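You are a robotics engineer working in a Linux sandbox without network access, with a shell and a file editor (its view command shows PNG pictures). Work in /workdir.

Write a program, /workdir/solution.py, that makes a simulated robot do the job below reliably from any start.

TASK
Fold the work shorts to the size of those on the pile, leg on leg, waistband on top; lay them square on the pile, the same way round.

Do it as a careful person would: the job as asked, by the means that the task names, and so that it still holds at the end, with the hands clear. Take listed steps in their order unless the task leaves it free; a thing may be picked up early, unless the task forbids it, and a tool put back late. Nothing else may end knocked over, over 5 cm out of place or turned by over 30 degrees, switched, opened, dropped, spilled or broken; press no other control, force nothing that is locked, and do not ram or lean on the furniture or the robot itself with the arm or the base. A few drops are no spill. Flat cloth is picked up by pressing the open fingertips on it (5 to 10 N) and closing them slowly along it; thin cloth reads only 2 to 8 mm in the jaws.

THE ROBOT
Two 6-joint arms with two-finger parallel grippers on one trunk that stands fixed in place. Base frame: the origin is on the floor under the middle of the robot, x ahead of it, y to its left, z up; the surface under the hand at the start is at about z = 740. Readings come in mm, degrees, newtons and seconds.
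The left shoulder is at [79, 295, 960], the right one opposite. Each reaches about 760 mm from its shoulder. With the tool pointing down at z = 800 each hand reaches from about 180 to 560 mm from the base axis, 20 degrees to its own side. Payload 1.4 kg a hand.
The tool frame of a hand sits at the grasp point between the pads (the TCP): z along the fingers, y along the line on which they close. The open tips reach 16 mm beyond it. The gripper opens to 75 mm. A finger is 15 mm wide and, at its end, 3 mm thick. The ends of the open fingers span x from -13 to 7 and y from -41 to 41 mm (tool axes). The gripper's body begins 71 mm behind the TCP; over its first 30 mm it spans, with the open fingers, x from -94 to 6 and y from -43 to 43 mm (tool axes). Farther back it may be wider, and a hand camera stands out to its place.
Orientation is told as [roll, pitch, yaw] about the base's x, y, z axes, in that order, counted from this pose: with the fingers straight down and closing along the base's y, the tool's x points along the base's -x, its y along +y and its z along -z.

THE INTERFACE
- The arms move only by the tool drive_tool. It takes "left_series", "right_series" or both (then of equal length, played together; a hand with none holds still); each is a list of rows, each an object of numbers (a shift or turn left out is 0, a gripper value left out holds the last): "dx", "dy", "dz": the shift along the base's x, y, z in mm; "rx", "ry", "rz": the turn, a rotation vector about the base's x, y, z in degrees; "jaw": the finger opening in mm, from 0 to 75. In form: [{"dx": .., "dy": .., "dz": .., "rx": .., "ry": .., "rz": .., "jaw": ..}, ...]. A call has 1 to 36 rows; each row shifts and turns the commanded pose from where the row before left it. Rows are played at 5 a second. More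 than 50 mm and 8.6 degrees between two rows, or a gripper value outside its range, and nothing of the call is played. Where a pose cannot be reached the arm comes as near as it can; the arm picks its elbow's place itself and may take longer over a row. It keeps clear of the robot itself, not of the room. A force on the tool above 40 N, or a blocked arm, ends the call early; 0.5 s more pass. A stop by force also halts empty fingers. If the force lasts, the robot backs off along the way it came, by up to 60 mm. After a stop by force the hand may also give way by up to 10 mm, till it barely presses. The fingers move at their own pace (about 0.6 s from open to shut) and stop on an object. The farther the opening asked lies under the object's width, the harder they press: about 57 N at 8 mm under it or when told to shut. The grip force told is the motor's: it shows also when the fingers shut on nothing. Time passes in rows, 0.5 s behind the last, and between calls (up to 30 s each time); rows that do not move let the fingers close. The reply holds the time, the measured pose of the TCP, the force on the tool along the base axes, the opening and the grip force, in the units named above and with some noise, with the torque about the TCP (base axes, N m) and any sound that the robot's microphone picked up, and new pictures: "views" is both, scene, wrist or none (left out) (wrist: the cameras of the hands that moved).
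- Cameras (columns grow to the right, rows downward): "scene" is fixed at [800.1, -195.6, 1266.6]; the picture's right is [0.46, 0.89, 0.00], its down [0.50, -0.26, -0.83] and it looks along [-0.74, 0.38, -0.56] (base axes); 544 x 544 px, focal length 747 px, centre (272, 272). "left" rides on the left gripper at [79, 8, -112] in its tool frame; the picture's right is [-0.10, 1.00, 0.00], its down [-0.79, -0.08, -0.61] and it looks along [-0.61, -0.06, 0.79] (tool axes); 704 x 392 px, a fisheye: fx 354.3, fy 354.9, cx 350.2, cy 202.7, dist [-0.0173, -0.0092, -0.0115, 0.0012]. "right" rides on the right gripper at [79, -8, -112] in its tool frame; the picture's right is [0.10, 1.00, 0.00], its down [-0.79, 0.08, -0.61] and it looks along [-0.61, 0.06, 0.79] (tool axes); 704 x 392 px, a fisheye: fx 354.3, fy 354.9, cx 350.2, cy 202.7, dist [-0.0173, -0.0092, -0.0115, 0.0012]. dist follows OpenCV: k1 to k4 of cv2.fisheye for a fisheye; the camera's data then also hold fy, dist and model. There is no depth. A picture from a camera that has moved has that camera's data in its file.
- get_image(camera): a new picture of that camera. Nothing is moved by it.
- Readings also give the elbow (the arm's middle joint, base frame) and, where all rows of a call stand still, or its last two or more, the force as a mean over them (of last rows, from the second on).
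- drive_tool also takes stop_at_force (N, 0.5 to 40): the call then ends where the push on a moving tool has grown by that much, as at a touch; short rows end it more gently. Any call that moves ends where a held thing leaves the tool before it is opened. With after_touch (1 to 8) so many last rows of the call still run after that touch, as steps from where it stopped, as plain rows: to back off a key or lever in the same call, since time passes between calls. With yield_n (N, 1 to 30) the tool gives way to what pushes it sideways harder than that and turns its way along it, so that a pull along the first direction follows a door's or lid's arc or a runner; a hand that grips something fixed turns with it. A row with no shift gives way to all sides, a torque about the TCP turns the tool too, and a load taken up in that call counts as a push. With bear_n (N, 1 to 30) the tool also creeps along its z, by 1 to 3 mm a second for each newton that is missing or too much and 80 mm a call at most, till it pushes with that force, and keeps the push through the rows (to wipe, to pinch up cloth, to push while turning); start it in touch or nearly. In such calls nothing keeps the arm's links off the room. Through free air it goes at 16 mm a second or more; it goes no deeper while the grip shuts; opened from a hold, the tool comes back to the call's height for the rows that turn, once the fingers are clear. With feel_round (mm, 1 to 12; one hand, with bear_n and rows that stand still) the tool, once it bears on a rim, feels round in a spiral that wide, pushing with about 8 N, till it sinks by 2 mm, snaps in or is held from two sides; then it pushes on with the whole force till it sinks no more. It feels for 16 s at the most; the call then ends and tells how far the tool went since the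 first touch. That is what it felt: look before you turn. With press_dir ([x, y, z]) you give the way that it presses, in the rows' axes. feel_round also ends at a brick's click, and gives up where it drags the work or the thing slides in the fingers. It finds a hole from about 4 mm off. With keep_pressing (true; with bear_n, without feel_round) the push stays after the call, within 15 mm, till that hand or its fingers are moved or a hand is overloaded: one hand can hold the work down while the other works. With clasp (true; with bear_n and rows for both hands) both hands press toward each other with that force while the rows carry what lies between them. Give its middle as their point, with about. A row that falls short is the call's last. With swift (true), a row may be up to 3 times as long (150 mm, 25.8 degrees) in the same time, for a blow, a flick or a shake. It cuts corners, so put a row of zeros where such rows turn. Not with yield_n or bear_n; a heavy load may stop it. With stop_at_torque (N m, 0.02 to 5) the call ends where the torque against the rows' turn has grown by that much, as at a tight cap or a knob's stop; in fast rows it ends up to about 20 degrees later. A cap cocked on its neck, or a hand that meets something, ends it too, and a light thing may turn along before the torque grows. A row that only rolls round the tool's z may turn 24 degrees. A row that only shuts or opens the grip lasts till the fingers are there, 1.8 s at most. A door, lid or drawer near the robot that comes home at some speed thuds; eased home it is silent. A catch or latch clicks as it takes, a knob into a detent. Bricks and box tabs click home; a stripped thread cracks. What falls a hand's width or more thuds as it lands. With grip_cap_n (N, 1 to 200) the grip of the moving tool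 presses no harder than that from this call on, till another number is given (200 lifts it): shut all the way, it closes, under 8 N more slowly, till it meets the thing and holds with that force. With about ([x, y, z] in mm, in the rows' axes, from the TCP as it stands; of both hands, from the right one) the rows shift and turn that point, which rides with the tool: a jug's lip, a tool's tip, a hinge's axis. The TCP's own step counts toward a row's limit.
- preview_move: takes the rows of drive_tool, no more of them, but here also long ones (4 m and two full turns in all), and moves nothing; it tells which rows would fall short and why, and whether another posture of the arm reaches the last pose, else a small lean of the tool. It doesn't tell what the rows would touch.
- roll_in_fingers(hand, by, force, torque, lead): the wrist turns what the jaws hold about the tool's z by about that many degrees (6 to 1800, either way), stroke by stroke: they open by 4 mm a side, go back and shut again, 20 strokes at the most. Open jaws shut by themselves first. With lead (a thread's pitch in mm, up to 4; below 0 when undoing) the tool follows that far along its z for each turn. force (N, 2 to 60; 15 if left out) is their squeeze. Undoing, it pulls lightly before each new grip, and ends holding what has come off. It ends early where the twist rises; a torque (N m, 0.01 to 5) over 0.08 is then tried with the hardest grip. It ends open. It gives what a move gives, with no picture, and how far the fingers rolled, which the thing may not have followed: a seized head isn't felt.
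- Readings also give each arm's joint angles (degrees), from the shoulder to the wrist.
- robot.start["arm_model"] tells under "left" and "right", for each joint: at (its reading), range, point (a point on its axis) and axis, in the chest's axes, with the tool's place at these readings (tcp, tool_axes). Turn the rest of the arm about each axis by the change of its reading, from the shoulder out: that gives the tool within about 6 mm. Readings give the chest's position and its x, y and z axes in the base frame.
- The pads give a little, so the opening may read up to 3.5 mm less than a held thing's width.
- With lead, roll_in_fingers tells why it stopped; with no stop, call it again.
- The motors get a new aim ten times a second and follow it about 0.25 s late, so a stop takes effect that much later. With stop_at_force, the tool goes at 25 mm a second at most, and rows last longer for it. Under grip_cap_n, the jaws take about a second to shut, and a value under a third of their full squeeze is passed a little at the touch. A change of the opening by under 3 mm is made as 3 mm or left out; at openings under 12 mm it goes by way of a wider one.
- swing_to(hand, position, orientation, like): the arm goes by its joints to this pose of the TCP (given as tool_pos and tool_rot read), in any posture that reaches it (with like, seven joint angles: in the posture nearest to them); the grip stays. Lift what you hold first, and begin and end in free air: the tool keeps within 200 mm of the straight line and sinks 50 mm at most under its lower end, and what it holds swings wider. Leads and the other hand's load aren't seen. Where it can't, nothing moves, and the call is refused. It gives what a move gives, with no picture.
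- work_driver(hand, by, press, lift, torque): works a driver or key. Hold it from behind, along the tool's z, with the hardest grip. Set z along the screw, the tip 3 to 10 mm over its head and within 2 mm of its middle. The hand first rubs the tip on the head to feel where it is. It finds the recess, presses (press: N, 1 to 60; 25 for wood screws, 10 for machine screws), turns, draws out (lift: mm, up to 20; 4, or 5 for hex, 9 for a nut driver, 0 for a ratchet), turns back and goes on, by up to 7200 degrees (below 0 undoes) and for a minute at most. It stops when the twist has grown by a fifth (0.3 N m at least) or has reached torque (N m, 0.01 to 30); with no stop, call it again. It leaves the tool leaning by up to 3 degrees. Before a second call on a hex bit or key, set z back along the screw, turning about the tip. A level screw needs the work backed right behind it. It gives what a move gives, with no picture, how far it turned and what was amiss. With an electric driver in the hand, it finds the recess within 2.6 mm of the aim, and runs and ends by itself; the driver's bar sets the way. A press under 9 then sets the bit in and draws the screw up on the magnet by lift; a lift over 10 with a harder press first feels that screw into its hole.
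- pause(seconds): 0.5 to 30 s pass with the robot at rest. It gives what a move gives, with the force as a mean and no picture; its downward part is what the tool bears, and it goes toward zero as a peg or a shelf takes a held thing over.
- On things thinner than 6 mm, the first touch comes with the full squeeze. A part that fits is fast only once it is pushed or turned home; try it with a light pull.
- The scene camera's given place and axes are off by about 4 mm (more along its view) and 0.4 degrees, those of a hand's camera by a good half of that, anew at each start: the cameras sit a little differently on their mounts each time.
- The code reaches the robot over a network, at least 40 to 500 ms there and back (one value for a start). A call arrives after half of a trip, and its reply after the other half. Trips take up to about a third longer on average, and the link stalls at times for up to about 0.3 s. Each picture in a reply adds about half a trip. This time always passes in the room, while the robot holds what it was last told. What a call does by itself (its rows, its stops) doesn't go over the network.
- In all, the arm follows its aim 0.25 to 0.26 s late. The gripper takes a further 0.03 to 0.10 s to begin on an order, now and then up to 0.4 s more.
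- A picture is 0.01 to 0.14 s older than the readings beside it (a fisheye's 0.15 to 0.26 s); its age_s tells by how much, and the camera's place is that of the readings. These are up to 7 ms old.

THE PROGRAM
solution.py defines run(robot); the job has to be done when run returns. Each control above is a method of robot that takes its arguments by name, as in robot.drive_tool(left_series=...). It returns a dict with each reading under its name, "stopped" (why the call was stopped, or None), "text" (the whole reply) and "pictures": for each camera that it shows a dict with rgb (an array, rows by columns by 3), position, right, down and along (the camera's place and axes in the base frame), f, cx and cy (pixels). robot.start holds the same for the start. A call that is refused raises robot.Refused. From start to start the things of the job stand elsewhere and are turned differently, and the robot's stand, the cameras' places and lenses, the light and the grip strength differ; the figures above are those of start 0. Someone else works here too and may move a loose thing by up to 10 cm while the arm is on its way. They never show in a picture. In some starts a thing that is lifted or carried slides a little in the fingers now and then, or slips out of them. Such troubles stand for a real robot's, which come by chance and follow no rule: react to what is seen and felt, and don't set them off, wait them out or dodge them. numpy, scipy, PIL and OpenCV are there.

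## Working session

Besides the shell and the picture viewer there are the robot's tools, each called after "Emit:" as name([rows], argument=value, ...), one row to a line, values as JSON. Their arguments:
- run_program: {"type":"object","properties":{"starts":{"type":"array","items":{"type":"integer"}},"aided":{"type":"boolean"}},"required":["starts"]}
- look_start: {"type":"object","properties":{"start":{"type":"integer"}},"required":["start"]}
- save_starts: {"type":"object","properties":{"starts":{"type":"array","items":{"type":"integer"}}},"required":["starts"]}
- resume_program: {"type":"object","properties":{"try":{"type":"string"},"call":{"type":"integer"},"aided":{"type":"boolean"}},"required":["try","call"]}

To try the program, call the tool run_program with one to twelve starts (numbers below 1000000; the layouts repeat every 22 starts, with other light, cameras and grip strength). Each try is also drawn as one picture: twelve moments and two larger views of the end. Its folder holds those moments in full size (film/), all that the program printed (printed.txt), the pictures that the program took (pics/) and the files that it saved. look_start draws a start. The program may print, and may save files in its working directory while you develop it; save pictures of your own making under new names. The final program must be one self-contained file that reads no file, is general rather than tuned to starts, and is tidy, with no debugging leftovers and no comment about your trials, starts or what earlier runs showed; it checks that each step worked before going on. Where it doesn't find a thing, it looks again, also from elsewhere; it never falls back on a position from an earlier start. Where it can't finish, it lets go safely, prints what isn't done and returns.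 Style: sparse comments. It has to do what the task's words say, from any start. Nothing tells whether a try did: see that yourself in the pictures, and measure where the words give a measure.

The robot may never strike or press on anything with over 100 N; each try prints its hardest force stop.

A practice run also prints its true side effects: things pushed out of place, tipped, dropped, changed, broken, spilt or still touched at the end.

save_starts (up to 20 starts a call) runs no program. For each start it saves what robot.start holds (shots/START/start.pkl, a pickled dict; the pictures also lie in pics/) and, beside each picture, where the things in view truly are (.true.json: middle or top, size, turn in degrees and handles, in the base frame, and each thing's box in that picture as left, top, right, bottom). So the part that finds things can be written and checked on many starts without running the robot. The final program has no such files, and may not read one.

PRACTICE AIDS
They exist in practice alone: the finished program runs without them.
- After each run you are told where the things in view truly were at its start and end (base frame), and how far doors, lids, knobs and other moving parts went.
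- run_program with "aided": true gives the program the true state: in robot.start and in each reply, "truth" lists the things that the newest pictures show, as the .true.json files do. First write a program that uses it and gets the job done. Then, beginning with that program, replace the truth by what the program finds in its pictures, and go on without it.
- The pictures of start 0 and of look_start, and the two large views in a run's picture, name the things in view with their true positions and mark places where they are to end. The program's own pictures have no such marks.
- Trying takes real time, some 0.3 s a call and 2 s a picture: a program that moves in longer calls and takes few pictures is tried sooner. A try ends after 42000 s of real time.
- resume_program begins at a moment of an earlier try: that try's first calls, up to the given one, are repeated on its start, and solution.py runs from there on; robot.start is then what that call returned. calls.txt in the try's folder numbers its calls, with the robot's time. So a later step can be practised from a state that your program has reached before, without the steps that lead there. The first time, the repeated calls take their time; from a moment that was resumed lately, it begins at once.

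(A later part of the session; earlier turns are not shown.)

View /workdir/tmp/a.png

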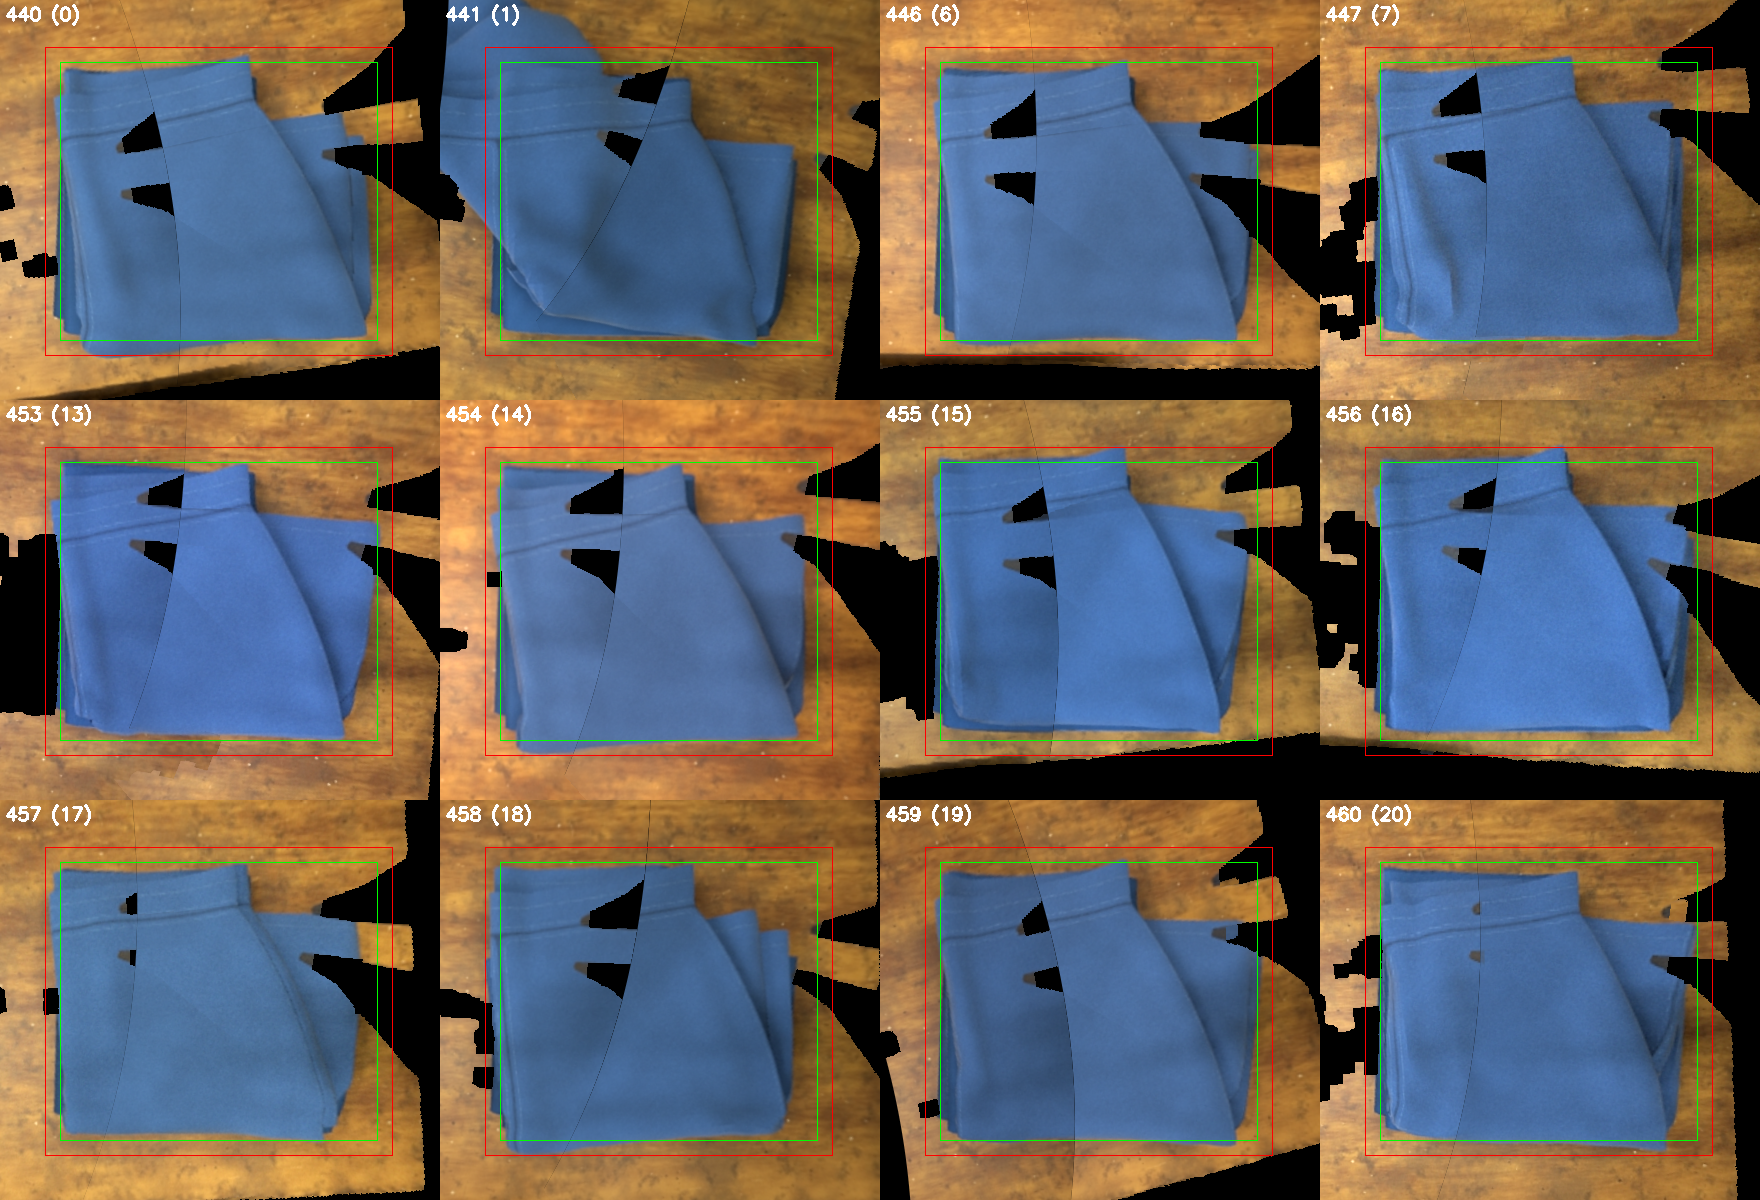

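View /workdir/runs/046_start458/film.png

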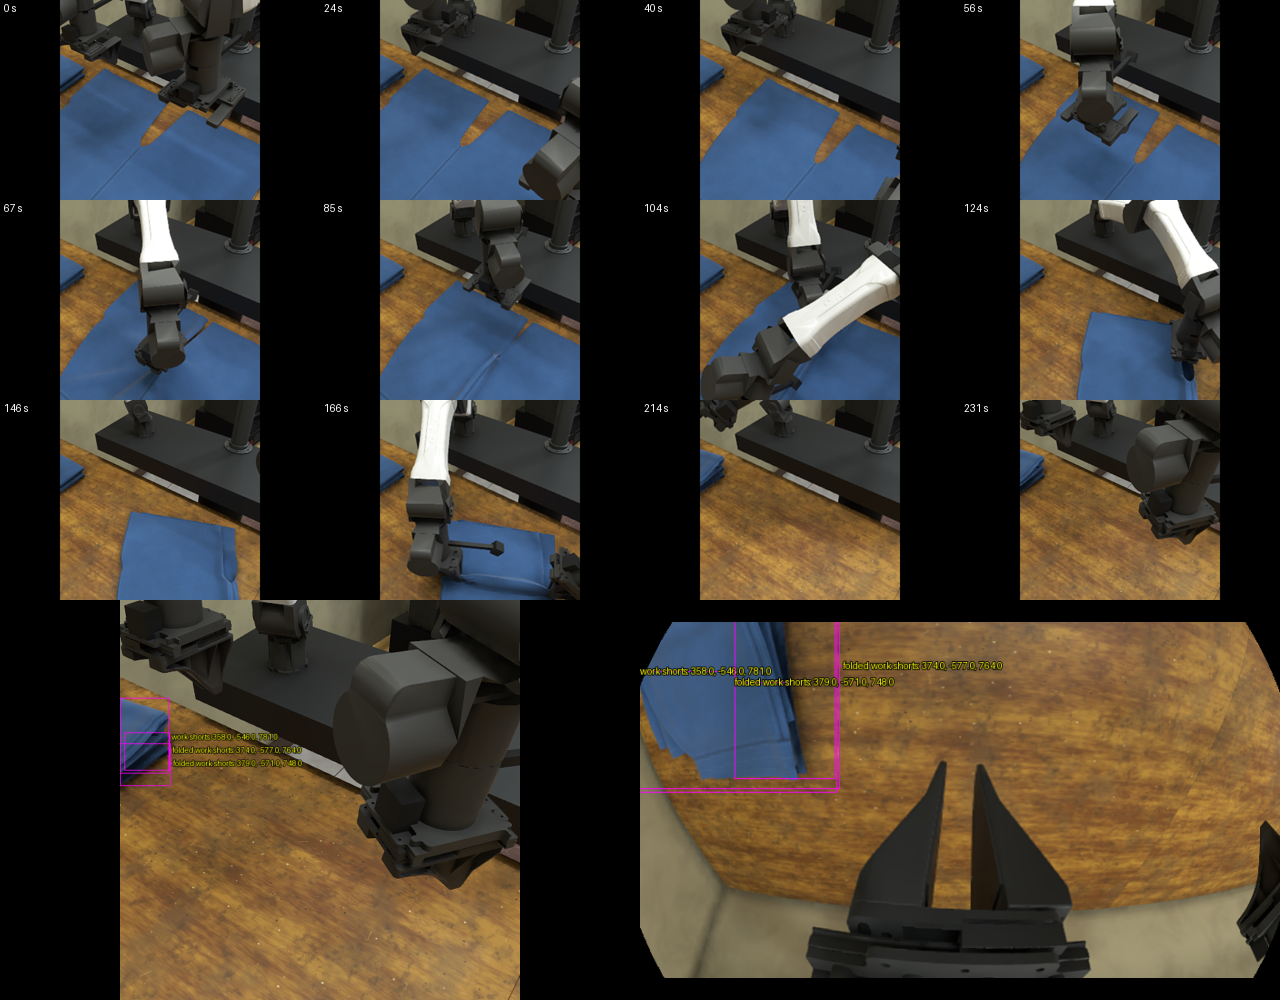

